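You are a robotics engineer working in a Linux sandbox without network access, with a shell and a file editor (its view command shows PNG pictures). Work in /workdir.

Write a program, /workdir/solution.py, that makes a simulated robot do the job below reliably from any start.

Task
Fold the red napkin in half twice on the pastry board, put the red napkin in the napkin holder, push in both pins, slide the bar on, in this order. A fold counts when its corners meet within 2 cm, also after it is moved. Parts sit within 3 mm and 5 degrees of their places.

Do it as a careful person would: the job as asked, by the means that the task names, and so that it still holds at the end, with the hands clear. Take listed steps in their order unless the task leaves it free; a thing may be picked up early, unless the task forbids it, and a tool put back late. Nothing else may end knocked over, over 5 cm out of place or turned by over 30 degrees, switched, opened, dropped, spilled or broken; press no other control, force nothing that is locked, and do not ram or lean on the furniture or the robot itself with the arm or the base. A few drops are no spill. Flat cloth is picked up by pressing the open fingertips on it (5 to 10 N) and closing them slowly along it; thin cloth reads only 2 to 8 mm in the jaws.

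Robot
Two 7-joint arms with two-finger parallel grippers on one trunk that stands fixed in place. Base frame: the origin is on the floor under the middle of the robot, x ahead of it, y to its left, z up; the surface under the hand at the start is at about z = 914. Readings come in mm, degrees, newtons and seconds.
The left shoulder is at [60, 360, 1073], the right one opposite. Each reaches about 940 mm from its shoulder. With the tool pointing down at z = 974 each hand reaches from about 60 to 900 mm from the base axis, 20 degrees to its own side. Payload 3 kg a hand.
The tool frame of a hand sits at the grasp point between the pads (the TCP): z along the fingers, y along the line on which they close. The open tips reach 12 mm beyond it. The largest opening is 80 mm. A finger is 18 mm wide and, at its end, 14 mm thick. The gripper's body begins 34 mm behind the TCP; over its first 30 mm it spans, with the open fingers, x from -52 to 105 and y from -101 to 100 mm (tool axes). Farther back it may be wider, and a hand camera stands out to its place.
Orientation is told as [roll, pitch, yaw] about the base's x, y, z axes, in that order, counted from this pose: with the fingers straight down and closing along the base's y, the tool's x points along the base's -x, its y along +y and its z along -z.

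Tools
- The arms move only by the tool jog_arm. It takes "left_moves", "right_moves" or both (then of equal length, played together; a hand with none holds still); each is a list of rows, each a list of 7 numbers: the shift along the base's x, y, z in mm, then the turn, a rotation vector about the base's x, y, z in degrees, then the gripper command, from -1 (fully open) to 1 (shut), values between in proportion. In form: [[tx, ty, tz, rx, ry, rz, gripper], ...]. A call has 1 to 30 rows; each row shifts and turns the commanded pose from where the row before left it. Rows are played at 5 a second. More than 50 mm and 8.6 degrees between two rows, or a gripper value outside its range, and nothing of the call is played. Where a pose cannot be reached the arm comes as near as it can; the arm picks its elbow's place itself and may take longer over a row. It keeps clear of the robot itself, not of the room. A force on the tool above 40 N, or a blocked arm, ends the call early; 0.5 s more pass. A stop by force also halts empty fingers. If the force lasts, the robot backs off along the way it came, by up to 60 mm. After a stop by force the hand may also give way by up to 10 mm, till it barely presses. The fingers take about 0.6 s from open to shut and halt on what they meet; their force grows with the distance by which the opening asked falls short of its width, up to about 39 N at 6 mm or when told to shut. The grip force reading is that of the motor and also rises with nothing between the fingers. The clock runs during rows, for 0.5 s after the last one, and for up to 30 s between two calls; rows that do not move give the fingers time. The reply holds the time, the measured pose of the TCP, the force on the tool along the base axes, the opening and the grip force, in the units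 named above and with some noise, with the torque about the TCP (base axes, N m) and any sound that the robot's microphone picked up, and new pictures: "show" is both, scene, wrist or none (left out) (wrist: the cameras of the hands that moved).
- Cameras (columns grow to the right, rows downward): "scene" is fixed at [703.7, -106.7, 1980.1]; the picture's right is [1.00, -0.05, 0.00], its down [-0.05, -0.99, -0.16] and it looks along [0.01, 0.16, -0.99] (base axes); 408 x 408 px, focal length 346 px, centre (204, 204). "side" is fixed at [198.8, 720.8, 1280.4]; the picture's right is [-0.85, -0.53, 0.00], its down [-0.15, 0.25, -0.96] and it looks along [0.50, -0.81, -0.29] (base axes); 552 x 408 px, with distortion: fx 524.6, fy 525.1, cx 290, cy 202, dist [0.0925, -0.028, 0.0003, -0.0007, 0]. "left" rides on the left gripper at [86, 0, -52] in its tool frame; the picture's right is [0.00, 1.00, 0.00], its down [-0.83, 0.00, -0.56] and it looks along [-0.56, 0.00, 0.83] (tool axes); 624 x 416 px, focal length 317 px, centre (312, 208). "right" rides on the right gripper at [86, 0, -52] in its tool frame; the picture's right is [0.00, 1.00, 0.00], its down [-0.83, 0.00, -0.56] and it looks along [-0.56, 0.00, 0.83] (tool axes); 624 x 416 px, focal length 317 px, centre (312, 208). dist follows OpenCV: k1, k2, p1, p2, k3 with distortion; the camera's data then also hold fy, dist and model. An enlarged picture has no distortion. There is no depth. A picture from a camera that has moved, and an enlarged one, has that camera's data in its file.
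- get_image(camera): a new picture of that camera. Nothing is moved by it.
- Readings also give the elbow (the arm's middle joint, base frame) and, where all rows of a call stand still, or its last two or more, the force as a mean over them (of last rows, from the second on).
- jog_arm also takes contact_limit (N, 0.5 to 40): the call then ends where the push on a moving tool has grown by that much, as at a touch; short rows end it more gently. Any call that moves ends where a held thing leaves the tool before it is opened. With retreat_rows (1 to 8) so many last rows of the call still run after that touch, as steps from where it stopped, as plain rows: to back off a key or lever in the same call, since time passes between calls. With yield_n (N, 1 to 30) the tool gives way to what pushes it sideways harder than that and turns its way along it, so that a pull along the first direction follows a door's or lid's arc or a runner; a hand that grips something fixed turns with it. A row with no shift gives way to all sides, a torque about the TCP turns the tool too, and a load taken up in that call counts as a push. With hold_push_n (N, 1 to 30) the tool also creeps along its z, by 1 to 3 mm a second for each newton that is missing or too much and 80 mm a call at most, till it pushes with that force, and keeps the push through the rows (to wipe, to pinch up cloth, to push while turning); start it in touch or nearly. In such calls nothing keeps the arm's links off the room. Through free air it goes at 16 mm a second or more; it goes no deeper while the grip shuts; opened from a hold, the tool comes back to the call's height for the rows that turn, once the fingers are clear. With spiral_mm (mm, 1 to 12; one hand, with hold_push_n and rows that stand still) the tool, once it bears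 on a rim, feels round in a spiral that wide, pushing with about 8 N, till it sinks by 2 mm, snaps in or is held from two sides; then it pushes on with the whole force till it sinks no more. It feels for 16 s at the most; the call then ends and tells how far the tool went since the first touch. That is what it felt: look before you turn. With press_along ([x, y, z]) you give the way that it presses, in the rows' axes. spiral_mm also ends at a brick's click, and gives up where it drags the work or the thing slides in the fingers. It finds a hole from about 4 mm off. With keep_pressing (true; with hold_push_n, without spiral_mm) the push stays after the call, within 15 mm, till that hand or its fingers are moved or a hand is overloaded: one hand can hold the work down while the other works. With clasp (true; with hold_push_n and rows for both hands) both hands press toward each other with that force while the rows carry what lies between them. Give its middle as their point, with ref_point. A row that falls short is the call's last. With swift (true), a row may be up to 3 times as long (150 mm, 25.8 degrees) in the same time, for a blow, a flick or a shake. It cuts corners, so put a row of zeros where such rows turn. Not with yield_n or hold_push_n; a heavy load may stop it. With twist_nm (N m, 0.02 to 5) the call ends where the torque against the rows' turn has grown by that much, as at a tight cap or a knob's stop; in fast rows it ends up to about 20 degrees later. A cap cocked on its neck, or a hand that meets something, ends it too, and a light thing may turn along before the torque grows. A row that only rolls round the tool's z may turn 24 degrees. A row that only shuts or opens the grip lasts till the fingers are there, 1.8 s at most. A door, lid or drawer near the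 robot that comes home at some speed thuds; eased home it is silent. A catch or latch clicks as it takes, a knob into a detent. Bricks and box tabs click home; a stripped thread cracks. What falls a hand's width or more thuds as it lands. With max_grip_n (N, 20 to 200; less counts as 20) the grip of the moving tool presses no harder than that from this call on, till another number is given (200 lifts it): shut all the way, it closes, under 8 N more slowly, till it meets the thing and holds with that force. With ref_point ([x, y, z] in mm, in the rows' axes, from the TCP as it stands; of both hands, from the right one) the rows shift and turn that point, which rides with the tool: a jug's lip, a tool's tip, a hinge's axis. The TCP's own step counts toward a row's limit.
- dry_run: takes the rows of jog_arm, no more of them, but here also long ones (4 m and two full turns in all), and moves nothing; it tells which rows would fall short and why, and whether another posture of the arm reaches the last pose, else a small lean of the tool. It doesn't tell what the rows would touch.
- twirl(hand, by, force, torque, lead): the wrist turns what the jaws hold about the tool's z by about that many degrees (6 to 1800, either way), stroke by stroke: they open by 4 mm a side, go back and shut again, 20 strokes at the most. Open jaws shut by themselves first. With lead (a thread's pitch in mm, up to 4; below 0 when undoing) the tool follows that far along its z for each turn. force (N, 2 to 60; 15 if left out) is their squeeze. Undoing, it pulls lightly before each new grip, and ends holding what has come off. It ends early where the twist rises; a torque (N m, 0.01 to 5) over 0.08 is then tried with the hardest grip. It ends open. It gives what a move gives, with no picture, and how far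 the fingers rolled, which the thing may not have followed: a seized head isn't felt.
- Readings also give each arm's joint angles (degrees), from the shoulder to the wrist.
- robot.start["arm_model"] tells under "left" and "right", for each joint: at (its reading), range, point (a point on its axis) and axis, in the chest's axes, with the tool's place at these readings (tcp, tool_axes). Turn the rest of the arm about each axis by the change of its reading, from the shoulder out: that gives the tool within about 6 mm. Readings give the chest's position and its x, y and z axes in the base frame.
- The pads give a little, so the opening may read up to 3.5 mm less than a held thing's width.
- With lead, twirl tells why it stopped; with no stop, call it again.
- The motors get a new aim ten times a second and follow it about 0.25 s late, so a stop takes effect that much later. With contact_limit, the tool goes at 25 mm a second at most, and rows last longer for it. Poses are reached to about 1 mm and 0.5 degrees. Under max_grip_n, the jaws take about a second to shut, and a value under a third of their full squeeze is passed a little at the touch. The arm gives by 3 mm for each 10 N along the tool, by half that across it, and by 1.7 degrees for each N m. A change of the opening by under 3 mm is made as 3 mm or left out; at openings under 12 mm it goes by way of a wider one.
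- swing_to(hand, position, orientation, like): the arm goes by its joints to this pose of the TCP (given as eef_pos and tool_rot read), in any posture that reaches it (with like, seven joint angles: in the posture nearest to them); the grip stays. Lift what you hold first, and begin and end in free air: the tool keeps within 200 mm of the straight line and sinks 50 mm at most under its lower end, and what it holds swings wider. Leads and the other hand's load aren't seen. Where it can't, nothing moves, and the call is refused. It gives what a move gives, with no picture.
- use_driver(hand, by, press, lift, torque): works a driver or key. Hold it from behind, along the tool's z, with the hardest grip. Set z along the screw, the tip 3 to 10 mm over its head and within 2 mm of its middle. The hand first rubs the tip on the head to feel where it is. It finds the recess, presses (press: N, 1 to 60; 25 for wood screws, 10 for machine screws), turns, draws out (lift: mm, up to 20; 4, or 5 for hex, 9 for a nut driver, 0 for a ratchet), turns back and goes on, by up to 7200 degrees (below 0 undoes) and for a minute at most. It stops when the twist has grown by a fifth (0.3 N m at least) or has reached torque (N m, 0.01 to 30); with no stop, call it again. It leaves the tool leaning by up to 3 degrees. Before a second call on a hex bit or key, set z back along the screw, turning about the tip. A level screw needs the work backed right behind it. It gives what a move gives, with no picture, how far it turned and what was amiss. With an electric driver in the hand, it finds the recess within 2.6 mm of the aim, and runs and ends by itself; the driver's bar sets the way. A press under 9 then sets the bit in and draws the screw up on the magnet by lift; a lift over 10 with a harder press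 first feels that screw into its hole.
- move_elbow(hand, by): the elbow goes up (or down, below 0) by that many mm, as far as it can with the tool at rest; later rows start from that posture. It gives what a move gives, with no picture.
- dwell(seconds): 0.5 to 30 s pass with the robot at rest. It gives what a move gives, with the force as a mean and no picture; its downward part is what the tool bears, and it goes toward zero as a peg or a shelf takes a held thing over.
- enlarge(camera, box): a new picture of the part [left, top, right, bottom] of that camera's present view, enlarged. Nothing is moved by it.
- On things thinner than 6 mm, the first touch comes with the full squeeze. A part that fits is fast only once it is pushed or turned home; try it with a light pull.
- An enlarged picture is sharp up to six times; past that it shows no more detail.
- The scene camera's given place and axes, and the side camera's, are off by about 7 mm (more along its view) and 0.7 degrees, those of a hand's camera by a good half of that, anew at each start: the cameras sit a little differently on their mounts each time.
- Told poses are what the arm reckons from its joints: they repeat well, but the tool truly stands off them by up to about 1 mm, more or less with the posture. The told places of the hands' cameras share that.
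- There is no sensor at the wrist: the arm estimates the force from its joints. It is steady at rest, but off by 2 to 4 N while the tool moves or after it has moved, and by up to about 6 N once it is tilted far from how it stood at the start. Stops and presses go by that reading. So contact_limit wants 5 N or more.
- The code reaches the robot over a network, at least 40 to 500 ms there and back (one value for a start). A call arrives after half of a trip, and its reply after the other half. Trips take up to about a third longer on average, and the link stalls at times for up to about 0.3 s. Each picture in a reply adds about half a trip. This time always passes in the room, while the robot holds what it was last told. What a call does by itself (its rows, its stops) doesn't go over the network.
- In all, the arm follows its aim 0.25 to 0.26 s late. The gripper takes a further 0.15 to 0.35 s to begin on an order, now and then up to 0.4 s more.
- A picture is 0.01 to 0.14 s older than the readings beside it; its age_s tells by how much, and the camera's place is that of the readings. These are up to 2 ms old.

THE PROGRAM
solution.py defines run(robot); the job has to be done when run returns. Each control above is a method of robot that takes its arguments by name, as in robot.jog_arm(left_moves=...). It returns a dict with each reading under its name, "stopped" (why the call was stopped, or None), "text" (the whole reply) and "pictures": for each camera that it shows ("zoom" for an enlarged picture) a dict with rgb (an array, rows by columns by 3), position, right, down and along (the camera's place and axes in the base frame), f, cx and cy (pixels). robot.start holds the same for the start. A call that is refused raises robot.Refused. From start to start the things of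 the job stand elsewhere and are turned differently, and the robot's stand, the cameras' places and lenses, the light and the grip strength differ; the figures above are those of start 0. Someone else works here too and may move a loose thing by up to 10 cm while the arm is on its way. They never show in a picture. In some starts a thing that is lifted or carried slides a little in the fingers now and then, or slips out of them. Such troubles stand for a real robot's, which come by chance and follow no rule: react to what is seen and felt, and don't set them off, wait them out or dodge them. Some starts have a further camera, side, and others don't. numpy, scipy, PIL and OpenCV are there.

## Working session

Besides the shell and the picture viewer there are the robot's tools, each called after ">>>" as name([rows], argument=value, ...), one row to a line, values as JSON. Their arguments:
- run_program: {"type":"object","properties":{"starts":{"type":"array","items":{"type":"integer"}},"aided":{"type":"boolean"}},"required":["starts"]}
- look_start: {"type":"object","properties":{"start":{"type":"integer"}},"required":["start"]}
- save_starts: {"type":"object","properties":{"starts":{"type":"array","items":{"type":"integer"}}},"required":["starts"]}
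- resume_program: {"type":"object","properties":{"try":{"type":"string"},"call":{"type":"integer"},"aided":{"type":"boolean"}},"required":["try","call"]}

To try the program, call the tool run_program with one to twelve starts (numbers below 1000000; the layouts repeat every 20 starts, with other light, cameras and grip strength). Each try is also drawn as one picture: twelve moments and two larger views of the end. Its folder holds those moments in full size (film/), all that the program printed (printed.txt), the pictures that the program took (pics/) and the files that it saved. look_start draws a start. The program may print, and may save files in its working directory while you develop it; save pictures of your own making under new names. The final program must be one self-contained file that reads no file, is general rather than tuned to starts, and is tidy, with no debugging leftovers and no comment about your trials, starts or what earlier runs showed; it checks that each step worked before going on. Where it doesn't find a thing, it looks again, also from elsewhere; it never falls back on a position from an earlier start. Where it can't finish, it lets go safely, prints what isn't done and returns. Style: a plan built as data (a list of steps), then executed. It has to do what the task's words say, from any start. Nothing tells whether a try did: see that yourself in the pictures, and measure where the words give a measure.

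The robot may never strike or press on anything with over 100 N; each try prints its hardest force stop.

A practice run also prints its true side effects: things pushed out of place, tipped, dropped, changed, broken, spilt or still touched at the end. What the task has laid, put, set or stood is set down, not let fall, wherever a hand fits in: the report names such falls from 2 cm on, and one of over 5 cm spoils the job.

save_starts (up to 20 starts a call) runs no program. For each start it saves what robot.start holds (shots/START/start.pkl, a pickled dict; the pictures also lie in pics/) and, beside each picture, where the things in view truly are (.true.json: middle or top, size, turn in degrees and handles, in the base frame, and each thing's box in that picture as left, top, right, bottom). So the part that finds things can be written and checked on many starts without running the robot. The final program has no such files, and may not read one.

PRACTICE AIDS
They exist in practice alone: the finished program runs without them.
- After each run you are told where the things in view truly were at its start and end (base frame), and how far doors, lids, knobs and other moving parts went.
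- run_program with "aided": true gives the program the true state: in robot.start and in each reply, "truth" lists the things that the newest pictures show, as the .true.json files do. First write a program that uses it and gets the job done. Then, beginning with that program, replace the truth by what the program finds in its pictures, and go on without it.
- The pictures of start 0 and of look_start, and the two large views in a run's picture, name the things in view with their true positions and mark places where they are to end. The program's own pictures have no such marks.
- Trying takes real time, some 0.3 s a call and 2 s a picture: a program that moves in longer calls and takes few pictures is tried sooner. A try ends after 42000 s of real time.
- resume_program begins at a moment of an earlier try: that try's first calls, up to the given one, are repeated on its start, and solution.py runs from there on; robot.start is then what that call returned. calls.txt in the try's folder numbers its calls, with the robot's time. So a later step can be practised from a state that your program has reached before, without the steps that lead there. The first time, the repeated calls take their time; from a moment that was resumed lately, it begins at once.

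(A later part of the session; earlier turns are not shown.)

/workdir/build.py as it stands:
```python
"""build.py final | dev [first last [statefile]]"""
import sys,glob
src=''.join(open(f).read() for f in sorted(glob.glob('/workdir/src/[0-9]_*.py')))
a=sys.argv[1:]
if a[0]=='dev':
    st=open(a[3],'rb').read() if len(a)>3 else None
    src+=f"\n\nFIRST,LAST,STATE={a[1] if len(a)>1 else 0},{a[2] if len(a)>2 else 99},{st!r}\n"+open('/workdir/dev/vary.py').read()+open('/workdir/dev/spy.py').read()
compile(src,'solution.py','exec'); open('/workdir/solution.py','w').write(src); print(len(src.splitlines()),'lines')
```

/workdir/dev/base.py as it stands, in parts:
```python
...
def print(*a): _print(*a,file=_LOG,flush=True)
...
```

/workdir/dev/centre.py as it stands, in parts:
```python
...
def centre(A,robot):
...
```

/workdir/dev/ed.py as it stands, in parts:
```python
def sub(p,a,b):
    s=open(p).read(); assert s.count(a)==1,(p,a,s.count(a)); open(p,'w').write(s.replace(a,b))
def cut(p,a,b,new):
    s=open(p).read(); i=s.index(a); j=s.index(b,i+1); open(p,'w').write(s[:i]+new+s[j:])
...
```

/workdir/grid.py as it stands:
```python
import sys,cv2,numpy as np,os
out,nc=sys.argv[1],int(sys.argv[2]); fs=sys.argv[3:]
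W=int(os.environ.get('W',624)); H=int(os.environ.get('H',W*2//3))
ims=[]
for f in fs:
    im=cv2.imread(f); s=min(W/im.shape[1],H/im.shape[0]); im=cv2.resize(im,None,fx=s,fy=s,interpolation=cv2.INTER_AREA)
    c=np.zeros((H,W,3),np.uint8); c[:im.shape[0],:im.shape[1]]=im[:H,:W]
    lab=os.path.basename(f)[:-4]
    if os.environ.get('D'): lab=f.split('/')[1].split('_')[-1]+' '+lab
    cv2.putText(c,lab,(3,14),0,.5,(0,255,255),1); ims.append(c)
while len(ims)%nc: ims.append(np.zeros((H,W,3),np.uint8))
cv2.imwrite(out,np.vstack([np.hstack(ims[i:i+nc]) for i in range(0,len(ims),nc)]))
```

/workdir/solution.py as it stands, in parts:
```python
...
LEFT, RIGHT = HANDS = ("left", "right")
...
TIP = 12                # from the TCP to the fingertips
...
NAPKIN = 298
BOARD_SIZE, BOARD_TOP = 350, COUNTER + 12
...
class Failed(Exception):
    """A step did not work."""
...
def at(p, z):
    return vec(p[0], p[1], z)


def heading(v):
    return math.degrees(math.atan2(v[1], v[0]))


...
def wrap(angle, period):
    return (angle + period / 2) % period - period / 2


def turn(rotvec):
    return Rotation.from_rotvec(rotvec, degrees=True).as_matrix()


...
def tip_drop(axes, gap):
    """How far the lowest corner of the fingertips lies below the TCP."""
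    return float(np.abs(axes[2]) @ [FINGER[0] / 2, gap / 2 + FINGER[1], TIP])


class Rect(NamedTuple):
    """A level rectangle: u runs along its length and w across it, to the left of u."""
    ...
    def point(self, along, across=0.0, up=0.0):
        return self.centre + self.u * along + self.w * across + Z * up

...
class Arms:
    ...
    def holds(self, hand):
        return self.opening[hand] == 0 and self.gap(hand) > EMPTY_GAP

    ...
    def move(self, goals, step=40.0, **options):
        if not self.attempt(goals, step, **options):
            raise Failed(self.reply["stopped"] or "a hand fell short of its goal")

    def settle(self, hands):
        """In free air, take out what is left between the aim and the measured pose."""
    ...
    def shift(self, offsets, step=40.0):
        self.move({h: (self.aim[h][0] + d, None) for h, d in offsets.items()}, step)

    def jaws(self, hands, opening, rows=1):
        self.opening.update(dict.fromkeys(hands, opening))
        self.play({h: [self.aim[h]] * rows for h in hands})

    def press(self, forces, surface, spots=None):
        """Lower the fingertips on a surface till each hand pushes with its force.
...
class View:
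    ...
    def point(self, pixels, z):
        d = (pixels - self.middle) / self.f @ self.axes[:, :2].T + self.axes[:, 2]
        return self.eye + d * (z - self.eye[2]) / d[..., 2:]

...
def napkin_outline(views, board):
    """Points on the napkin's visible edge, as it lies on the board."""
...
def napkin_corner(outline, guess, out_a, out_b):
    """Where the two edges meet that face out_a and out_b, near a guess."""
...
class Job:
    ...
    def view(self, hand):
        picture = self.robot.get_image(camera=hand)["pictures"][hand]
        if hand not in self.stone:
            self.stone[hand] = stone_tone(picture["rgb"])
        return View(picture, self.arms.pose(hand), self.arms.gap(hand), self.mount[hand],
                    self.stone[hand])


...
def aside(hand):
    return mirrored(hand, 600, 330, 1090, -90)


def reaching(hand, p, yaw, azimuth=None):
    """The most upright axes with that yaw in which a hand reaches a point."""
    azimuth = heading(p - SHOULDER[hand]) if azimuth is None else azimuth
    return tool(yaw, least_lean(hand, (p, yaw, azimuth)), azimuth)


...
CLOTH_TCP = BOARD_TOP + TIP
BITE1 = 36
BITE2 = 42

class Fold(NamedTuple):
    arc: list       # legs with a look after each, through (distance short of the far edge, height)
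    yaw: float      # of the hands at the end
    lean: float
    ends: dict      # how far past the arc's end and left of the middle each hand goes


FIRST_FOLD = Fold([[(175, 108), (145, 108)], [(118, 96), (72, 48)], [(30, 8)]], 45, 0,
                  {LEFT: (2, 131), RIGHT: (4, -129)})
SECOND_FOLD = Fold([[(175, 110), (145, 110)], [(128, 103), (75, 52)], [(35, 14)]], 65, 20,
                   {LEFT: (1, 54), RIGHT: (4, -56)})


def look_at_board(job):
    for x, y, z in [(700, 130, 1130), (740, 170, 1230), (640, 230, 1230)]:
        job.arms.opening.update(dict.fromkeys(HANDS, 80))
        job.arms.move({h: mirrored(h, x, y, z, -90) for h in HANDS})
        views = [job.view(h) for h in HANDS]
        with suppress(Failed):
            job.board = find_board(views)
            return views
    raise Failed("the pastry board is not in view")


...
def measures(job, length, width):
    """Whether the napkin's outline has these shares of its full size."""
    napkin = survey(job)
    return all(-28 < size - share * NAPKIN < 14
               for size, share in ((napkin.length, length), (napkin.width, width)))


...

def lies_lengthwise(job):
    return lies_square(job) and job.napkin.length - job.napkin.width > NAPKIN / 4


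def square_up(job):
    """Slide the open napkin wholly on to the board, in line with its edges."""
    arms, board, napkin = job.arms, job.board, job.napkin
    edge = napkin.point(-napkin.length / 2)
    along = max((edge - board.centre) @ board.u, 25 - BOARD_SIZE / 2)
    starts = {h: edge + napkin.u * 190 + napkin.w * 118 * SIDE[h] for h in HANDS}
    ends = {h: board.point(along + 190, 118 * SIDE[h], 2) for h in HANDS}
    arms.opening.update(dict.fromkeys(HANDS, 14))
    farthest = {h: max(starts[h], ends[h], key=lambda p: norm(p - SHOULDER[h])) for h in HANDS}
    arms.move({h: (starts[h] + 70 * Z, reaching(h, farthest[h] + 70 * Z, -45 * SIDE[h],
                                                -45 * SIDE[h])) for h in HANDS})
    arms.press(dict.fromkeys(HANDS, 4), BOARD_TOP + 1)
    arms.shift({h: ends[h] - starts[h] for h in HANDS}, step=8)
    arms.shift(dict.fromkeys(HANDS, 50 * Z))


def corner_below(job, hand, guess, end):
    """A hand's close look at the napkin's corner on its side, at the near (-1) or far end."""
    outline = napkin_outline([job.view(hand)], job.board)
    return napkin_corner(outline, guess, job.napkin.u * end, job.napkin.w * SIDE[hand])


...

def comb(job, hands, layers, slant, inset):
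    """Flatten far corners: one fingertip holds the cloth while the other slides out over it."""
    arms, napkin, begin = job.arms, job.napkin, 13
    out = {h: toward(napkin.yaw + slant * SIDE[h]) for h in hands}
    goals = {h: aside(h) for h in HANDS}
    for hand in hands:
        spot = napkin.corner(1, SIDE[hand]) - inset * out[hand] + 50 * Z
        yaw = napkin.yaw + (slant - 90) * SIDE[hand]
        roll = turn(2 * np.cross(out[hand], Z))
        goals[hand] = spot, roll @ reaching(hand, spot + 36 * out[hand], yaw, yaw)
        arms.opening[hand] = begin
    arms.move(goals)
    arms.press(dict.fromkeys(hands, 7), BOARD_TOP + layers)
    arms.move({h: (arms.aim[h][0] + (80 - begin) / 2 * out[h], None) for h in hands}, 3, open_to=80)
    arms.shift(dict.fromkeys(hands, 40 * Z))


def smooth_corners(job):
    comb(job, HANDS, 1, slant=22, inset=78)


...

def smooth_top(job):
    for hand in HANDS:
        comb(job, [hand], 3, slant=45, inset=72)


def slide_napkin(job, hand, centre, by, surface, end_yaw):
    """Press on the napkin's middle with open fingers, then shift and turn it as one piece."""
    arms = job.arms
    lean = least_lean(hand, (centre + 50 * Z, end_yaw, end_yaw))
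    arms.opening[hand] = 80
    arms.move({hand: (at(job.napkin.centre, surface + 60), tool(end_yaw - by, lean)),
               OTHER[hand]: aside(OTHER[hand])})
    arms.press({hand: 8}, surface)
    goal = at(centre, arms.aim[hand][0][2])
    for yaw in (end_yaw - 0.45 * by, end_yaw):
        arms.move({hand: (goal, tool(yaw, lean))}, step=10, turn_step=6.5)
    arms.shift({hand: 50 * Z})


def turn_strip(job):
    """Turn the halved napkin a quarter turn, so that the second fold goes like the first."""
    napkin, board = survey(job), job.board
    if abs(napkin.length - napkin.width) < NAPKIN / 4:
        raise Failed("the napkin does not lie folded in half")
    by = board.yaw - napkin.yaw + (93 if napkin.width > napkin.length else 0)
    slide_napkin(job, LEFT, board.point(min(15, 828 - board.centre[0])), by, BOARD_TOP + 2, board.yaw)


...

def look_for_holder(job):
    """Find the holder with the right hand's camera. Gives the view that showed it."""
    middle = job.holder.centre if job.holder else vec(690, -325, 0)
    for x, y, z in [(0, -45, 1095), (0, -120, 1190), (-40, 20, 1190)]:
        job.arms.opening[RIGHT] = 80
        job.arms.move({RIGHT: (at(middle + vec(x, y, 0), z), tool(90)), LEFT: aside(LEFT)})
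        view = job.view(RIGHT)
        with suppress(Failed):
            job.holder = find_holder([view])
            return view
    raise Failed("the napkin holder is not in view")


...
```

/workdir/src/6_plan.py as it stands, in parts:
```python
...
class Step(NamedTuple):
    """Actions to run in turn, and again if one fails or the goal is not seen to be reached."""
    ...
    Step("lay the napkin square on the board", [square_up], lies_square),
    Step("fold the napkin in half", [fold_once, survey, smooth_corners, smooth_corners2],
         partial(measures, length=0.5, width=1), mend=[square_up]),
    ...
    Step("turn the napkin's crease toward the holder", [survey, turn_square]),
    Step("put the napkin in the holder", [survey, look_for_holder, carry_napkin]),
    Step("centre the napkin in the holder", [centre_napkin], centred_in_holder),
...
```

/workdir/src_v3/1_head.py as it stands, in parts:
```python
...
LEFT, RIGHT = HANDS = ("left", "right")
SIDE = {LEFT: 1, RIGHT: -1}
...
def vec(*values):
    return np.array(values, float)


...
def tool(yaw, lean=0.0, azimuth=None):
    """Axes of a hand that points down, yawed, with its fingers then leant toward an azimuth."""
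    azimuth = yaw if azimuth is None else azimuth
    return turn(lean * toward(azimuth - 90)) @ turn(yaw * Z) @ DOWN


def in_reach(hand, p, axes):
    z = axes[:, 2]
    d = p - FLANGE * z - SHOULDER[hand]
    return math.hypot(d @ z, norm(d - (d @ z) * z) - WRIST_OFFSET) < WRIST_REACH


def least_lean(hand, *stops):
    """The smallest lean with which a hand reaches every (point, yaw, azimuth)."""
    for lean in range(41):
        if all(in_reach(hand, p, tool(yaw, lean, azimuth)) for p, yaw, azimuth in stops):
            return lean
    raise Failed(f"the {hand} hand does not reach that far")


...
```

View /workdir/v/g.png

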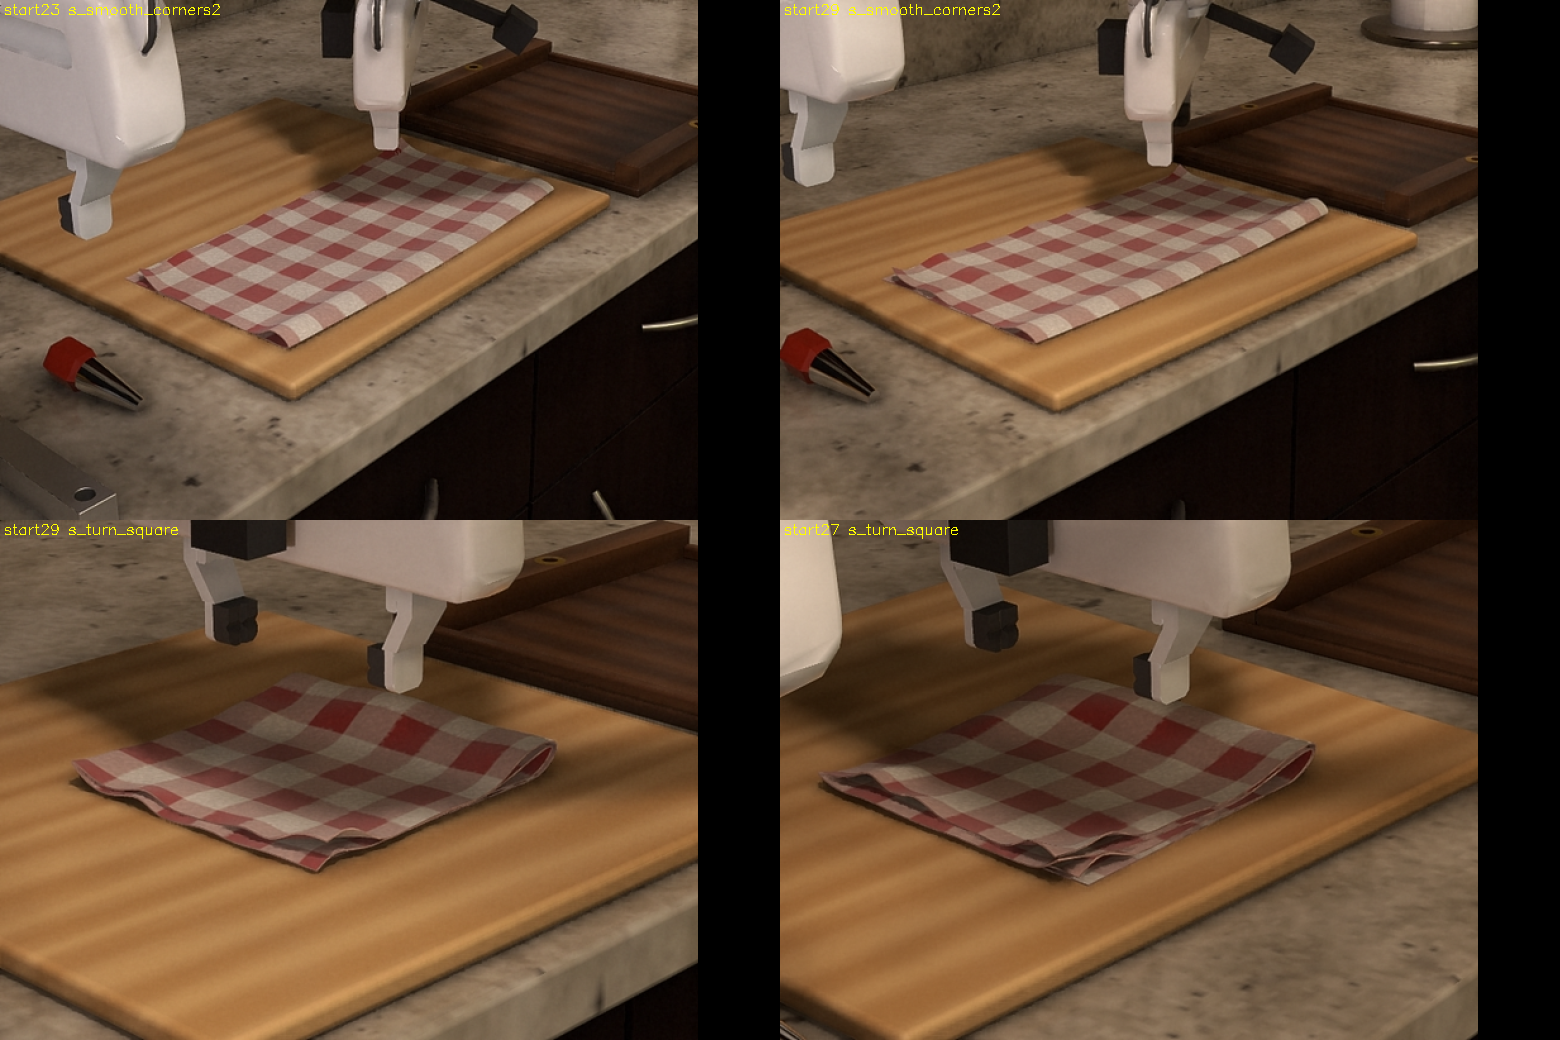

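View /workdir/runs/020_start29/film.png

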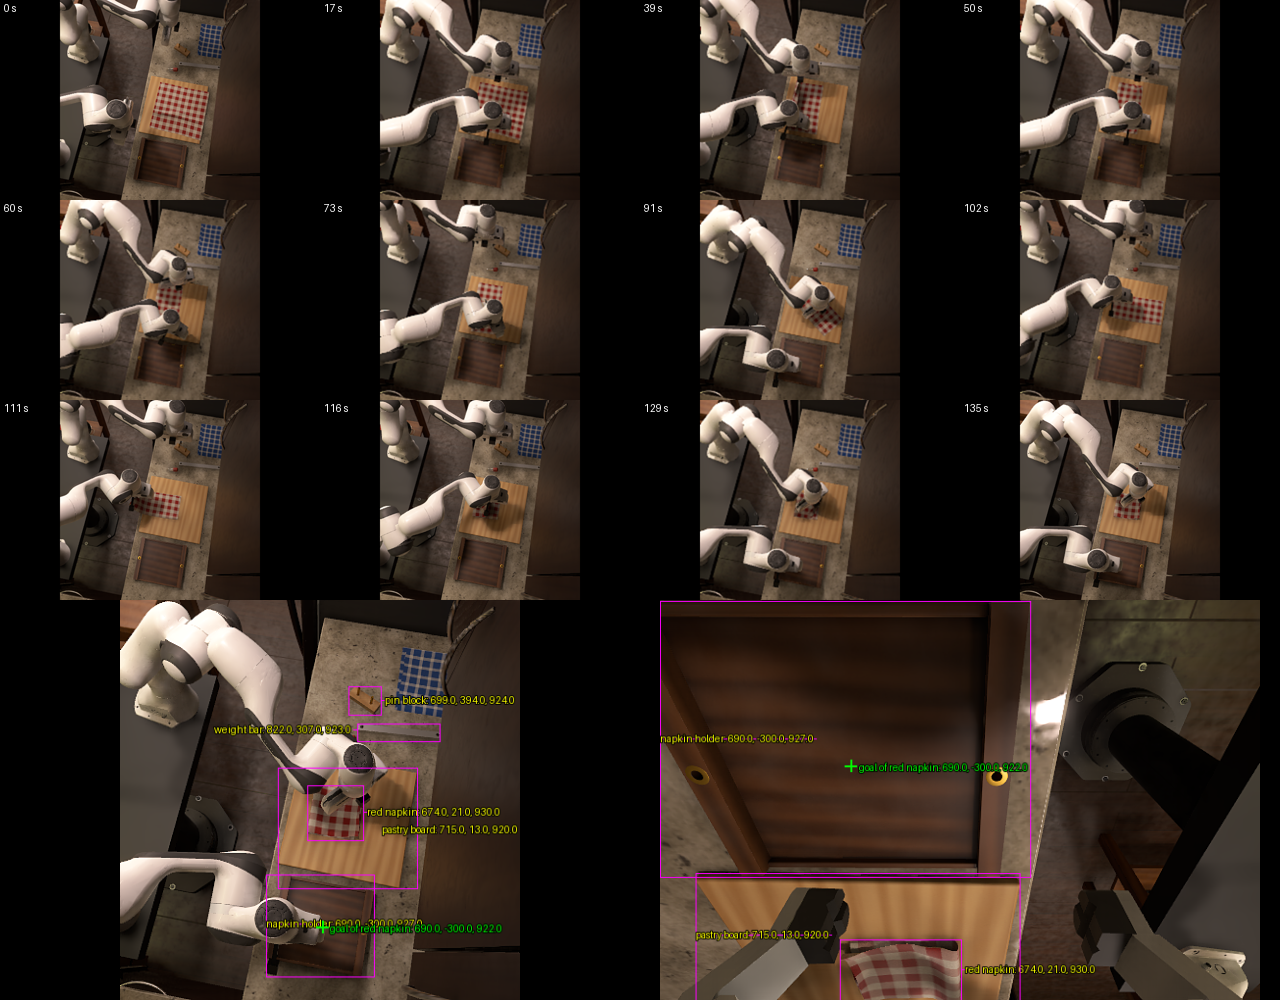

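```bash
cd /workdir && D=1 W=624 python3 grid.py v/g.png 3 runs/020_start29/v0*.png; cat runs/020_start29/log.txt | cut -c1-200
```

```text
      T red napkin 587,76,934 871,78,938 877,87,927 582,81,927 top 938.0 open 0.51
      T pastry board 714,13,926 y-91.0
      T napkin holder 690,-300,922 y0.0
      T weight bar 822,307,923 y4.0 t0; 
      T brass pin 677,406,946 y-117.0 t0; 722,383,946 y-117.0 t0; 
      T bottle stopper 661,253,924 y-174.0 t81; 
      T pin block 699,394,924 y-27.0 t0; 
STEP x call 0
ACT one
  #1 t=99.7/4 | l 640.6,329.1,1130.4 r-0,0,-90 F0.1,-1.1,-0.5 g79.8 | r 598.4,18.1,992.4 r-2,-0,91 F0.7,2,0.5 g43.8  
  #2 t=100.5/2 | r 598.4,19,993.4 r-2,-0,91 F0.5,1.2,0.2 g43.8  
  #3 t=101.4/2 | r 598.3,19.6,993.5 r-2,0,90 F0.7,1.2,-0.1 g43.8  
  #4 t=102.4/3 | r 598.4,18.6,993.6 r-2,0,91 F0.6,1.4,-0.1 g43.8  
  #5 t=103.7/5 | r 598,18.8,943.7 r-2,0,91 F0.4,3.4,0.6 g43.8  
  #6 t=104.9/7 | r 598.5,18.8,939.5 r-2,0,91 F0.6,1.5,5.7 g43.8  
  #7 t=105.8/7 | r 598.5,18.8,939.5 r-2,0,91 F0,1,7.8 g43.8  
  #8 t=107.7/21 | r 598.5,19.5,939.7 r-2,0,91 F1.4,3.4,7.5 g3.8  
  #9 t=108.8/11 | r 598.2,18.9,953 r-2,0,91 F2.2,1,-1.4 g3.8  
  #10 t=110.8/25 | r 493,27.8,994.3 r-2,0,91 F1.5,2.7,1 g3.8  
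      T red napkin 479,80,1005 736,85,938 742,94,927 461,74,979 top 1005.0 open 0.47
      T pastry board 715,13,926 y-91.0
  #12 t=113.7/36 | r 605.3,24.5,1045.5 r0,0,89 F0.2,2,-1.9 g3.8  
      T red napkin 596,80,1051 736,85,938 742,94,927 577,74,1030 top 1051.0 open 0.3
      T red napkin 596,79,1051 736,85,938 742,94,927 579,75,1030 top 1051.0 open 0.3
    view v014_one_r
  #15 t=116.3/25 | r 676.4,33.7,994 r0,0,89 F1.5,1.9,1.4 g3.8  
      T red napkin 667,87,1002 736,85,938 742,94,927 646,81,980 top 1002.0 open 0.27
      T red napkin 667,87,1001 736,85,938 742,94,927 646,81,979 top 1001.0 open 0.27
    view v017_one_r
  #18 t=118.4/17 | r 712.9,32.5,948 r0,0,89 F2,1.2,-0.4 g3.8  
      T red napkin 706,87,955 734,85,938 741,93,927 688,85,933 top 955.0 open 0.25
      T red napkin 706,87,955 734,85,938 741,93,927 688,85,932 top 955.0 open 0.25
    view v020_one_r
  #21 t=120.1/11 | r 713,32.2,948.3 r0,0,89 F1.1,1.3,0 g49.7  
  #22 t=121.4/7 | r 720.7,32.4,998.6 r0,0,89 F0.5,0.2,-0.4 g49.7  
      T red napkin 747,88,935 737,87,934 741,94,927 743,93,945 top 950.0 open 0.25
RES one spread 18 6,-6,8 -4,-7,7 0,0,0 2,-1,18
ACT survey
  #24 t=123.4/5 | l 700.6,130.3,1129.8 r-0,0,-90 F0.7,0.8,-0.1 g79.8 | r 700.7,-129.9,1130.7 r-0,0,90 F1.3,2,-2.5 g79.4  
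    view v025_survey_l
    view v026_survey_r
    = find_board [715.3,11.6 yaw -1.1 350x350]
    = napkin_rect [670.7,16.9 yaw 1.5 142x150]
ACT comb_u
  #27 t=127.1/7 | l 690.7,42.9,978.3 r2,0,-44 F0,-0.2,0.2 g12.9 | r 601.8,-329.3,1090 r0,0,90 F1.6,0.7,-1.1 g79.4  
  #28 t=128.9/5 | l 691,41.5,947.6 r2,0,-44 F0.2,0.5,0.2 g12.9  
  #29 t=130.2/11 | l 691.5,40.8,941.4 r1,0,-44 F-0.4,1.1,5.8 g12.9  
  #30 t=133.2/34 | l 713.1,64.7,942.1 r1,-0,-44 F-1.3,-2,6.2 g80.1  
  #31 t=134.2/9 | l 713.3,65.5,979.1 r2,0,-44 F0.4,-0.5,-0.6 g79.8  
      T red napkin 748,89,930 738,89,930 740,94,927 745,97,935 top 947.0 open 0.27
RES comb_u spread 12 8,-5,3 -2,-5,3 0,0,0 5,3,8
END real 278
```

View /workdir/v/g.png

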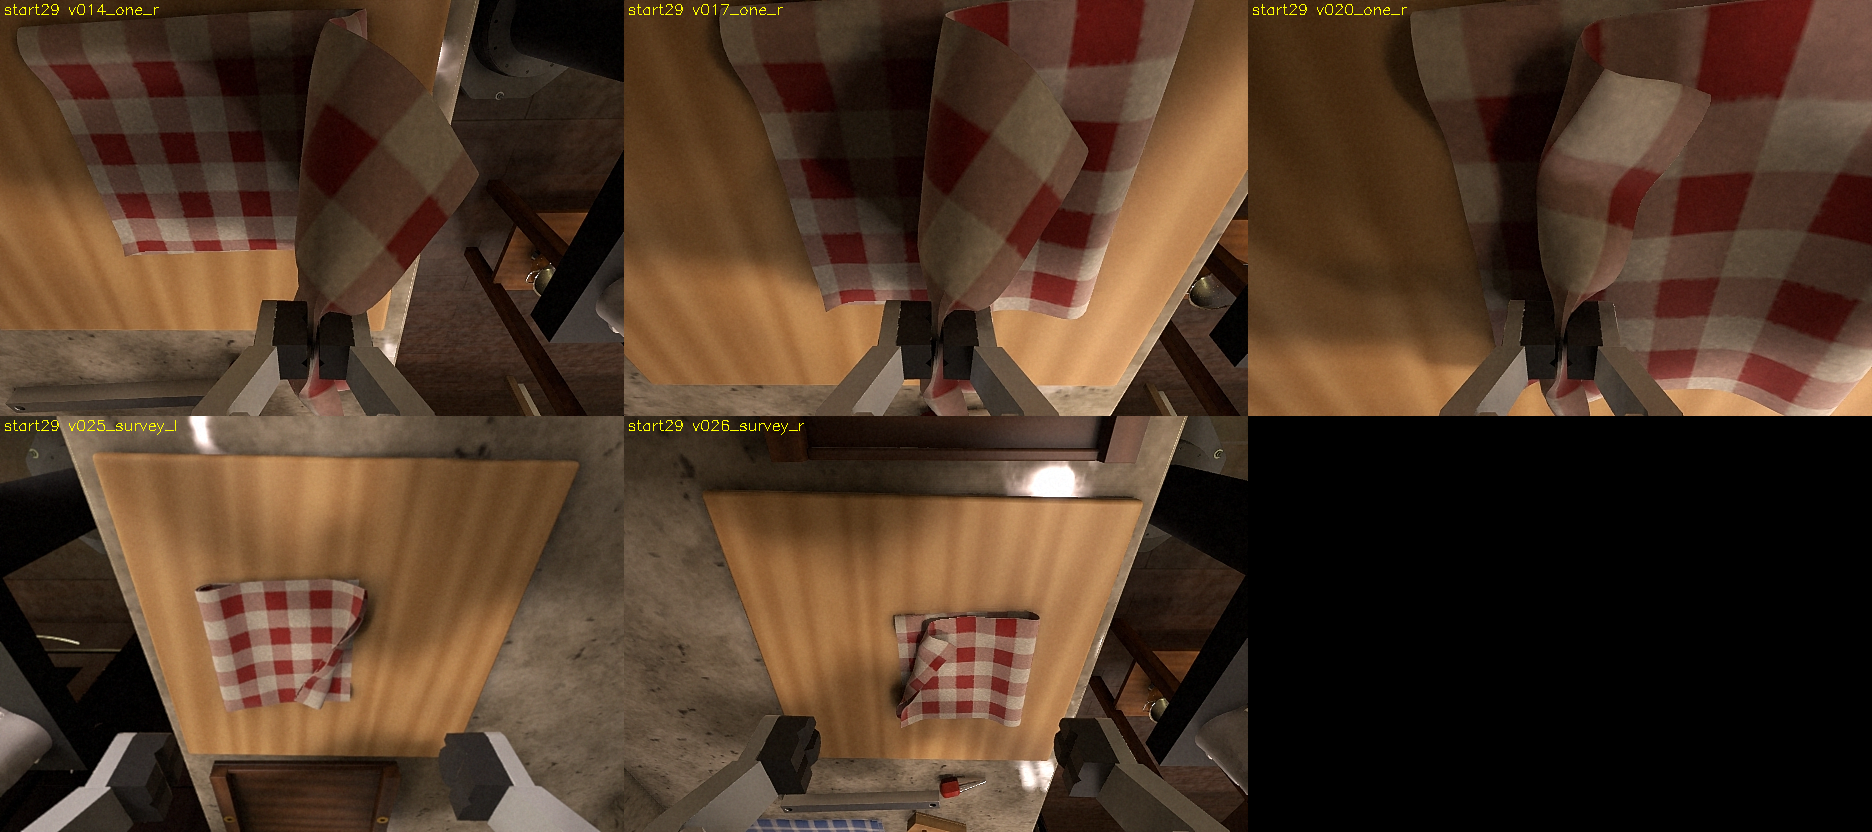

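```bash
cd /workdir && cp -r src src_v3b && cat > /tmp/r.py <<'E'
exec(open('/workdir/src/1_head.py').read())
B=[(809,14),(807,-32),(792,6),(743,17),(716,43),(730,24),(807,-38),(784,-22),(794,11),(714,13),(730,17),(736,26),(786,19),(763,-20),(817,-31),(754,20),(787,7),(742,14),(775,18),(768,18)]
for k,(x,y) in enumerate(B):
    o=[]
    for back,dy in((-5,0),(-18,0),(-18,12)):
        far=x+max(back,720-x)
        p=vec(far-75,y+dy-135,993)
        l=least_lean(LEFT,(p,0,0))
        m=max([q for q in range(-20,40) if all(in_reach(h,vec(far-28,y+dy+104*SIDE[h],970),tool(-90*SIDE[h],q,180)) for h in HANDS)])
        o.append((far,l,m))
    print(k,x,y,o)
E
python3 /tmp/r.py; grep -E "^STEP|^ACT" runs/019_start29/log.txt | head -12; ls runs/019_start29/state*; grep -E "^STEP|^ACT" runs/019_start34/log.txt | head -12; ls runs/019_start34/state*; grep -h "find_board" runs/019*/log.txt | awk '{print $5}' | sort -n | sed -n '1p;$p'
```

```text
0 809 14 [(804, 15, 4), (791, 12, 8), (791, 9, 7)]
1 807 -32 [(802, 26, 3), (789, 22, 7), (789, 19, 8)]
2 792 6 [(787, 12, 10), (774, 9, 13), (774, 6, 12)]
3 743 17 [(738, 0, 21), (725, 0, 24), (725, 0, 23)]
4 716 43 [(720, 0, 23), (720, 0, 23), (720, 0, 22)]
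5 730 24 [(725, 0, 24), (720, 0, 25), (720, 0, 24)]
6 807 -38 [(802, 28, 3), (789, 24, 6), (789, 21, 7)]
7 784 -22 [(779, 17, 10), (766, 13, 13), (766, 10, 14)]
8 794 11 [(789, 12, 9), (776, 8, 12), (776, 6, 11)]
9 714 13 [(720, 0, 26), (720, 0, 26), (720, 0, 25)]
10 730 17 [(725, 0, 24), (720, 0, 26), (720, 0, 24)]
11 736 26 [(731, 0, 22), (720, 0, 25), (720, 0, 24)]
12 786 19 [(781, 8, 10), (768, 5, 13), (768, 2, 12)]
13 763 -20 [(758, 10, 16), (745, 7, 19), (745, 4, 20)]
14 817 -31 [(812, 29, 1), (799, 25, 4), (799, 22, 5)]
15 754 20 [(749, 0, 18), (736, 0, 21), (736, 0, 20)]
16 787 7 [(782, 11, 11), (769, 7, 14), (769, 5, 13)]
17 742 14 [(737, 0, 22), (724, 0, 25), (724, 0, 24)]
18 775 18 [(770, 5, 13), (757, 2, 16), (757, 0, 15)]
19 768 18 [(763, 3, 14), (750, 0, 18), (750, 0, 17)]
STEP calibrate the hand cameras call 0
ACT calibrate
STEP lay the napkin square on the board call 12
ACT lies_square
STEP fold the napkin in half call 15
ACT measures
ACT fold_once
ACT survey
ACT smooth_corners
ACT smooth_corners2
ACT measures
STEP turn the napkin call 62
runs/019_start29/state_0.pkl
runs/019_start29/state_103.pkl
runs/019_start29/state_106.pkl
runs/019_start29/state_113.pkl
runs/019_start29/state_12.pkl
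runs/019_start29/state_127.pkl
runs/019_start29/state_130.pkl
runs/019_start29/state_138.pkl
runs/019_start29/state_141.pkl
runs/019_start29/state_143.pkl
runs/019_start29/state_15.pkl
runs/019_start29/state_154.pkl
runs/019_start29/state_156.pkl
runs/019_start29/state_164.pkl
runs/019_start29/state_37.pkl
runs/019_start29/state_40.pkl
runs/019_start29/state_47.pkl
runs/019_start29/state_59.pkl
runs/019_start29/state_62.pkl
runs/019_start29/state_70.pkl
runs/019_start29/state_73.pkl
STEP calibrate the hand cameras call 0
ACT calibrate
STEP lay the napkin square on the board call 12
ACT lies_square
ACT square_up
ACT lies_square
STEP fold the napkin in half call 23
ACT measures
ACT fold_once
ACT survey
ACT smooth_corners
ACT smooth_corners2
runs/019_start34/state_0.pkl
runs/019_start34/state_110.pkl
runs/019_start34/state_113.pkl
runs/019_start34/state_119.pkl
runs/019_start34/state_12.pkl
runs/019_start34/state_132.pkl
runs/019_start34/state_135.pkl
runs/019_start34/state_144.pkl
runs/019_start34/state_147.pkl
runs/019_start34/state_149.pkl
runs/019_start34/state_15.pkl
runs/019_start34/state_159.pkl
runs/019_start34/state_161.pkl
runs/019_start34/state_169.pkl
runs/019_start34/state_20.pkl
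runs/019_start34/state_23.pkl
runs/019_start34/state_45.pkl
runs/019_start34/state_48.pkl
runs/019_start34/state_54.pkl
runs/019_start34/state_66.pkl
runs/019_start34/state_69.pkl
runs/019_start34/state_77.pkl
runs/019_start34/state_80.pkl
-4.5
3.8
```

```bash
cd /workdir && cat dev/ed.py && python3 - <<'E'
exec(open('dev/ed.py').read())
cut(C,'BITE1 = 36','def look_at_board','''

class Fold(NamedTuple):
    turn: float     # the way in which the edge is carried, counted from the board's u
    sides: dict     # the side of that way (left is 1) at whose corners each hand takes its measure
    inset: float    # from that corner along the edge to the fingers
    bite: float     # how much of the edge is pinched
    roll: float     # makes up for the cloth's thickness under one fingertip
    lean: float     # how far the fingers trail at the end, reach permitting
    arc: list       # legs with a look after each, through (distance short of the far edge, height)


FOLDS = [
    Fold(0, {LEFT: 1, RIGHT: -1}, 48, 36, 1.2, 0,
         [[(175, 105), (145, 108)], [(118, 98), (65, 55)], [(32, 30), (28, 10)]]),
    Fold(90, {LEFT: -1}, 78, 36, 2.0, 35,
         [[(175, 105), (145, 108)], [(118, 98), (65, 55)], [(32, 30), (28, 10)]])]


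''')
cut(C,'def corner_below','def comb','''def edge_below(job, hand, guess, way, end, side, inset):
    """A close look at the napkin's near (-1) or far edge: its point so far in from a corner."""
    outline = napkin_outline([job.view(hand)], job.board)
    corner = napkin_corner(outline, guess + inset * side * way.w, end * way.u, side * way.w)
    spot = corner - inset * side * way.w
    along, across = (outline - spot) @ way.u, (outline - spot) @ way.w
    beside = along[(np.abs(across) < 12) & (np.abs(along) < 25)]
    return spot + way.u * (np.median(beside) if len(beside) else 0)


def check_held(job, hands):
    for hand in hands:
        if not job.arms.holds(hand):
            raise Failed(f"the {hand} hand holds nothing")


def pinch_edge(job, fold, way):
    """Pinch the near edge, with one fingertip on the cloth and the other on the board."""
    arms, hands = job.arms, fold.sides
    inward = (fold.bite - 8) / 2 * way.u
    spots = {h: way.corner(-1, side) - fold.inset * side * way.w for h, side in hands.items()}
    goals = {h: aside(h) for h in HANDS}
    for hand, side in hands.items():
        above = at(spots[hand] + inward, CLOTH_TCP + 55)
        axes = reaching(hand, above, wrap(way.yaw - 90 * side + 90 * SIDE[hand], 360)
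                        - 90 * SIDE[hand], job.napkin.yaw)
        goals[hand] = above, turn(-fold.roll * way.w) @ axes
        arms.opening[hand] = fold.bite + 8
    arms.move(goals)
    arms.settle(hands)
    spots = {h: edge_below(job, h, spots[h], way, -1, side, fold.inset) + inward
             for h, side in hands.items()}
    arms.press(dict.fromkeys(hands, 7), BOARD_TOP,
               {h: spots[h] - TIP * arms.aim[h][1][:, 2] for h in hands})
    arms.jaws(hands, 0, rows=2)
    arms.shift(dict.fromkeys(hands, 18 * Z), step=10)
    check_held(job, hands)


def lay_over(job, fold, far, width):
    """Draw the cloth straight till its far edge is at a line, then lay the held edge on that."""
    arms, hands = job.arms, fold.sides
    across = {h: (width / 2 - fold.inset) * side for h, side in hands.items()}
    arms.move({h: (far.point(-258, across[h], 57), None) for h in hands}, step=18)
    for leg, share in zip(fold.arc, (0.3, 0.8, 1.0)):
        goals = {}
        for hand, side in hands.items():
            axes = tool(far.yaw - 90 * side, -share * fold.lean, far.yaw)
            offset = at(-TIP * axes[:, 2], tip_drop(axes, 0) - TIP)
            goals[hand] = (*[far.point(-short, across[hand], up) + offset for short, up in leg], axes)
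        arms.move(goals, step=14)
        check_held(job, hands)
        if share < 1:
            with suppress(Failed):
                seen = [edge_below(job, h, far.point(0, across[h]), far, 1, side, fold.inset)
                        for h, side in hands.items()]
                yaw = heading(seen[0] - seen[1]) - 90 if len(seen) == 2 else far.yaw
                middle = np.mean(seen, 0) - np.mean(list(across.values())) * far.w
                far = Rect(at(middle, CLOTH_TCP), yaw)
    arms.jaws(hands, RELEASE)
    arms.move({h: (arms.aim[h][0] + 25 * far.u + 8 * Z, arms.aim[h][0] + 35 * far.u + 50 * Z, None)
               for h in hands}, step=12)


RELEASE = 18


def fold_once(job):
    if not measures(job, 1, 1):
        raise Failed("the napkin does not lie open")
    board = job.board
    pinch_edge(job, FOLDS[0], job.napkin)
    far = board.point(max(-15, 735 - board.centre[0]))
    lay_over(job, FOLDS[0], Rect(at(far, CLOTH_TCP), board.yaw), NAPKIN)


def fold_again(job):
    if not measures(job, 0.5, 1):
        raise Failed("the napkin does not lie folded in half")
    napkin = job.napkin
    way = Rect(napkin.centre, napkin.yaw + 90, napkin.width, napkin.length)
    pinch_edge(job, FOLDS[1], way)
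    lay_over(job, FOLDS[1], Rect(at(way.point(way.length / 2 - 25), CLOTH_TCP), way.yaw), NAPKIN / 2)


''')
cut(C,'def smooth_corners(job)','def slide_napkin','''def smooth_top(job):
    comb(job, [LEFT], 3, slant=45, inset=72)


''')
cut(C,'def turn_strip','def look_for_holder','')
cut(C,'def lies_lengthwise','def square_up','')
cut(L,'    Step("fold the napkin in half",','    Step("put the napkin in the holder"','''    Step("fold the napkin in half", [fold_once], partial(measures, length=0.5, width=1),
         mend=[square_up]),
    Step("fold the napkin in half again", [fold_again], partial(measures, length=0.5, width=0.5)),
''')
E
cat > dev/vary.py <<'E'
SHOTS=['fold_once','fold_again','smooth_top','carry_napkin','centre_napkin']
PROBE=['carry_napkin']
TRACE=['fit_mount','find_board','napkin_rect','edge_below','find_holder','upright_pins','exact_socket','find_bar','bar_on_board','lying_pin','find_checks']
def VARY(key): pass
E
sed -n '/^PLAN/,/^]/p' src/6_plan.py; python3 build.py dev 0 6; python3 -m pyflakes solution.py 2>/dev/null | head
```

```text
def sub(p,a,b):
    s=open(p).read(); assert s.count(a)==1,(p,a,s.count(a)); open(p,'w').write(s.replace(a,b))
def cut(p,a,b,new):
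    s=open(p).read(); i=s.index(a); j=s.index(b,i+1); open(p,'w').write(s[:i]+new+s[j:])
H,A,V,C,P,L,S=['/workdir/'+x for x in ('src/1_head.py','src/2_arms.py','src/3_vision.py','src/4_cloth.py','src/5_parts.py','src/6_plan.py','dev/spy.py')]
PLAN = [
    Step("calibrate the hand cameras", [calibrate]),
    Step("lay the napkin square on the board", [square_up], lies_square),
    Step("fold the napkin in half", [fold_once], partial(measures, length=0.5, width=1),
         mend=[square_up]),
    Step("fold the napkin in half again", [fold_again], partial(measures, length=0.5, width=0.5)),
    Step("put the napkin in the holder", [survey, look_for_holder, carry_napkin]),
    Step("centre the napkin in the holder", [centre_napkin], centred_in_holder),
    Step("put in the far pin", [fetch_pin, partial(insert_pin, end=1)],
         partial(pin_stands, end=1), tries=6),
    Step("push the far pin home", [look_for_holder, partial(push_pin_home, end=1)]),
    Step("put in the near pin", [fetch_pin, partial(insert_pin, end=-1)],
         partial(pin_stands, end=-1), tries=6),
    Step("push the near pin home", [look_for_holder, partial(push_pin_home, end=-1)]),
    Step("slide the bar on", [fetch_bar, slide_bar_on], bar_is_on, tries=6),
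    Step("take the hands away", [stand_clear]),
]
1406 lines
```

```bash
cd /workdir && python3 - <<'E'
exec(open('dev/ed.py').read())
sub(C,'''wrap(way.yaw - 90 * side + 90 * SIDE[hand], 360)
                        - 90 * SIDE[hand], job.napkin.yaw)''','way.yaw - 90 * side, job.napkin.yaw)')
E
python3 build.py dev 0 6
```

```text
1405 lines
```

>>> run_program(starts=[29,34,23,27], aided=true)

```text
start 29: the program ran to its end; ended at 109 s after 89 calls; force stops 0; side effects: none; picture: runs/021_start29/film.png
truly, at the start (base frame, mm): red napkin middle [746.0, 9.0, 928.0], its own corners [[603.0, 159.0, 927.0], [591.0, -122.0, 927.0], [887.0, -144.0, 927.0], [901.0, 149.0, 926.0]], 98% lying open; pastry board top [714.0, 13.0, 926.0], turned -91.0 degrees; napkin holder top [690.0, -300.0, 922.0], turned 0.0 degrees; weight bar middle [822.0, 307.0, 923.0], turned 4.0 degrees; brass pin middle [677.0, 406.0, 946.0], turned -117.0 degrees; brass pin middle [722.0, 383.0, 946.0], turned -117.0 degrees; bottle stopper middle [661.0, 253.0, 924.0], turned -174.0 degrees; pin block middle [699.0, 394.0, 924.0], turned -27.0 degrees; napkin holder middle [690.0, -300.0, 927.0], turned 0.0 degrees; pastry board middle [714.0, 13.0, 920.0], turned -91.0 degrees
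truly, at the end (base frame, mm): red napkin middle [695.0, -300.0, 926.0], its own corners [[776.0, -235.0, 930.0], [709.0, -225.0, 924.0], [773.0, -244.0, 928.0], [746.0, -221.0, 923.0]], 25% lying open; pastry board top [714.0, 13.0, 926.0], turned -91.0 degrees; napkin holder top [690.0, -300.0, 922.0], turned 0.0 degrees; weight bar middle [822.0, 307.0, 923.0], turned 4.0 degrees; brass pin middle [677.0, 406.0, 946.0], turned -117.0 degrees; brass pin middle [722.0, 383.0, 946.0], turned -117.0 degrees; napkin holder middle [690.0, -300.0, 927.0], turned 0.0 degrees; bottle stopper middle [661.0, 253.0, 924.0], turned -174.0 degrees; pin block middle [699.0, 394.0, 924.0], turned -27.0 degrees; cutlery drawer middle [736.0, -255.0, 786.0], slid to 0.0 (shut 0.0, open 380.0); towel drawer middle [737.0, 172.0, 787.0], slid to 0.0 (shut 0.0, open 380.0); pastry board middle [714.0, 13.0, 920.0], turned -91.0 degrees; wrap drawer middle [740.0, 527.0, 789.0], slid to 0.0 (shut 0.0, open 380.0); tea towel middle [960.0, 501.0, 917.0], its own corners [[793.0, 615.0, 915.0], [795.0, 611.0, 917.0], [802.0, 612.0, 918.0], [807.0, 612.0, 920.0]], 27% lying open
truly, parts that move: cutlery drawer slides from 0 (shut) to 380 (open) mm: 0 at the start, 0 to 0 on the way, 0 at the end; towel drawer slides from 0 (shut) to 380 (open) mm: 0 at the start, 0 to 0 on the way, 0 at the end; wrap drawer slides from 0 (shut) to 380 (open) mm: 0 at the start, 0 to 0 on the way, 0 at the end
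Done.

start 34: the program ran to its end; ended at 133 s after 93 calls; force stops 0; side effects: none; picture: runs/021_start34/film.png
truly, at the start (base frame, mm): red napkin middle [747.0, -16.0, 926.0], its own corners [[592.0, 119.0, 915.0], [615.0, -165.0, 915.0], [903.0, -152.0, 927.0], [886.0, 140.0, 927.0]], 96% lying open; pastry board top [817.0, -31.0, 926.0], turned -89.0 degrees; napkin holder top [690.0, -350.0, 922.0], turned 0.0 degrees; weight bar middle [666.0, 273.0, 923.0], turned 1.0 degrees; brass pin middle [682.0, 367.0, 946.0], turned -108.0 degrees; brass pin middle [730.0, 351.0, 946.0], turned -108.0 degrees; bottle stopper middle [661.0, 203.0, 924.0], turned -174.0 degrees; pin block middle [706.0, 359.0, 924.0], turned -18.0 degrees; napkin holder middle [690.0, -350.0, 927.0], turned 0.0 degrees
truly, at the end (base frame, mm): red napkin middle [681.0, -354.0, 927.0], its own corners [[692.0, -275.0, 925.0], [687.0, -278.0, 925.0], [754.0, -407.0, 928.0], [737.0, -259.0, 923.0]], 27% lying open; pastry board top [822.0, -30.0, 926.0], turned -89.0 degrees; napkin holder top [690.0, -350.0, 922.0], turned 0.0 degrees; weight bar middle [666.0, 273.0, 923.0], turned 1.0 degrees; brass pin middle [682.0, 367.0, 946.0], turned -108.0 degrees; brass pin middle [730.0, 351.0, 946.0], turned -108.0 degrees; napkin holder middle [690.0, -350.0, 927.0], turned 0.0 degrees; pin block middle [706.0, 359.0, 924.0], turned -18.0 degrees; bottle stopper middle [661.0, 203.0, 924.0], turned -174.0 degrees; tea towel middle [960.0, 451.0, 917.0], its own corners [[793.0, 565.0, 915.0], [795.0, 561.0, 917.0], [802.0, 562.0, 918.0], [807.0, 562.0, 920.0]], 27% lying open; pastry board middle [822.0, -30.0, 920.0], turned -89.0 degrees
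truly, parts that move: cutlery drawer slides from 0 (shut) to 380 (open) mm: 0 at the start, 0 to 0 on the way, 0 at the end; towel drawer slides from 0 (shut) to 380 (open) mm: 0 at the start, 0 to 0 on the way, 0 at the end; wrap drawer slides from 0 (shut) to 380 (open) mm: 0 at the start, 0 to 0 on the way, 0 at the end
Done.

start 23: the program ran to its end; ended at 103 s after 85 calls; force stops 0; side effects: none; picture: runs/021_start23/film.png
truly, at the start (base frame, mm): red napkin middle [757.0, 26.0, 928.0], its own corners [[609.0, 171.0, 927.0], [607.0, -110.0, 927.0], [903.0, -122.0, 927.0], [907.0, 171.0, 927.0]], 98% lying open; pastry board top [743.0, 17.0, 926.0], turned -89.0 degrees; napkin holder top [690.0, -300.0, 922.0], turned 0.0 degrees; weight bar middle [683.0, 329.0, 923.0], turned -3.0 degrees; brass pin middle [636.0, 402.0, 946.0], turned -103.0 degrees; brass pin middle [685.0, 391.0, 946.0], turned -103.0 degrees; pin block middle [661.0, 397.0, 924.0], turned -13.0 degrees; bottle stopper middle [661.0, 254.0, 924.0], turned -174.0 degrees; napkin holder middle [690.0, -300.0, 927.0], turned 0.0 degrees; pastry board middle [743.0, 17.0, 920.0], turned -89.0 degrees
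truly, at the end (base frame, mm): red napkin middle [696.0, -293.0, 926.0], its own corners [[762.0, -219.0, 923.0], [760.0, -213.0, 923.0], [769.0, -231.0, 932.0], [760.0, -218.0, 923.0]], 26% lying open; pastry board top [743.0, 18.0, 926.0], turned -89.0 degrees; napkin holder top [690.0, -300.0, 922.0], turned 0.0 degrees; weight bar middle [683.0, 329.0, 923.0], turned -3.0 degrees; brass pin middle [636.0, 402.0, 946.0], turned -103.0 degrees; brass pin middle [685.0, 391.0, 946.0], turned -103.0 degrees; napkin holder middle [690.0, -300.0, 927.0], turned 0.0 degrees; pin block middle [661.0, 397.0, 924.0], turned -13.0 degrees; bottle stopper middle [661.0, 254.0, 924.0], turned -174.0 degrees; cutlery drawer middle [736.0, -255.0, 786.0], slid to 0.0 (shut 0.0, open 380.0); towel drawer middle [737.0, 172.0, 787.0], slid to 0.0 (shut 0.0, open 380.0); pastry board middle [743.0, 18.0, 920.0], turned -89.0 degrees; wrap drawer middle [740.0, 527.0, 789.0], slid to 0.0 (shut 0.0, open 380.0); tea towel middle [960.0, 502.0, 917.0], its own corners [[793.0, 616.0, 915.0], [795.0, 611.0, 917.0], [802.0, 612.0, 918.0], [806.0, 612.0, 920.0]], 27% lying open
truly, parts that move: cutlery drawer slides from 0 (shut) to 380 (open) mm: 0 at the start, 0 to 0 on the way, 0 at the end; towel drawer slides from 0 (shut) to 380 (open) mm: 0 at the start, 0 to 0 on the way, 0 at the end; wrap drawer slides from 0 (shut) to 380 (open) mm: 0 at the start, 0 to 0 on the way, 0 at the end
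Done.

start 27: the program ran to its end; ended at 133 s after 100 calls; force stops 0; side effects: none; picture: runs/021_start27/film.png
truly, at the start (base frame, mm): red napkin middle [752.0, -31.0, 927.0], its own corners [[602.0, 110.0, 920.0], [606.0, -171.0, 927.0], [902.0, -176.0, 927.0], [898.0, 118.0, 927.0]], 98% lying open; pastry board top [784.0, -22.0, 926.0], turned -93.0 degrees; napkin holder top [690.0, -350.0, 922.0], turned 0.0 degrees; weight bar middle [572.0, 313.0, 923.0], turned 88.0 degrees; brass pin middle [673.0, 274.0, 946.0], turned -74.0 degrees; brass pin middle [721.0, 288.0, 946.0], turned -74.0 degrees; bottle stopper middle [661.0, 203.0, 924.0], turned -174.0 degrees; pin block middle [697.0, 281.0, 924.0], turned 16.0 degrees; napkin holder middle [690.0, -350.0, 927.0], turned 0.0 degrees
truly, at the end (base frame, mm): red napkin middle [699.0, -348.0, 925.0], its own corners [[773.0, -286.0, 924.0], [768.0, -273.0, 923.0], [768.0, -272.0, 929.0], [772.0, -285.0, 923.0]], 25% lying open; pastry board top [787.0, -17.0, 926.0], turned -94.0 degrees; napkin holder top [690.0, -350.0, 922.0], turned 0.0 degrees; weight bar middle [572.0, 313.0, 923.0], turned 88.0 degrees; brass pin middle [673.0, 274.0, 946.0], turned -74.0 degrees; brass pin middle [721.0, 288.0, 946.0], turned -74.0 degrees; napkin holder middle [690.0, -350.0, 927.0], turned 0.0 degrees; pin block middle [697.0, 281.0, 924.0], turned 16.0 degrees; bottle stopper middle [661.0, 205.0, 924.0], turned -172.0 degrees; cutlery drawer middle [736.0, -305.0, 786.0], slid to 0.0 (shut 0.0, open 380.0); wrap drawer middle [740.0, 477.0, 789.0], slid to 0.0 (shut 0.0, open 380.0); towel drawer middle [737.0, 122.0, 787.0], slid to 0.0 (shut 0.0, open 380.0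); tea towel middle [960.0, 451.0, 917.0], its own corners [[793.0, 565.0, 915.0], [795.0, 561.0, 917.0], [802.0, 562.0, 918.0], [807.0, 562.0, 920.0]], 27% lying open; pastry board middle [787.0, -17.0, 920.0], turned -94.0 degrees
truly, parts that move: cutlery drawer slides from 0 (shut) to 380 (open) mm: 0 at the start, 0 to 0 on the way, 0 at the end; towel drawer slides from 0 (shut) to 380 (open) mm: 0 at the start, 0 to 0 on the way, 0 at the end; wrap drawer slides from 0 (shut) to 380 (open) mm: 0 at the start, 0 to 0 on the way, 0 at the end
Done.
```

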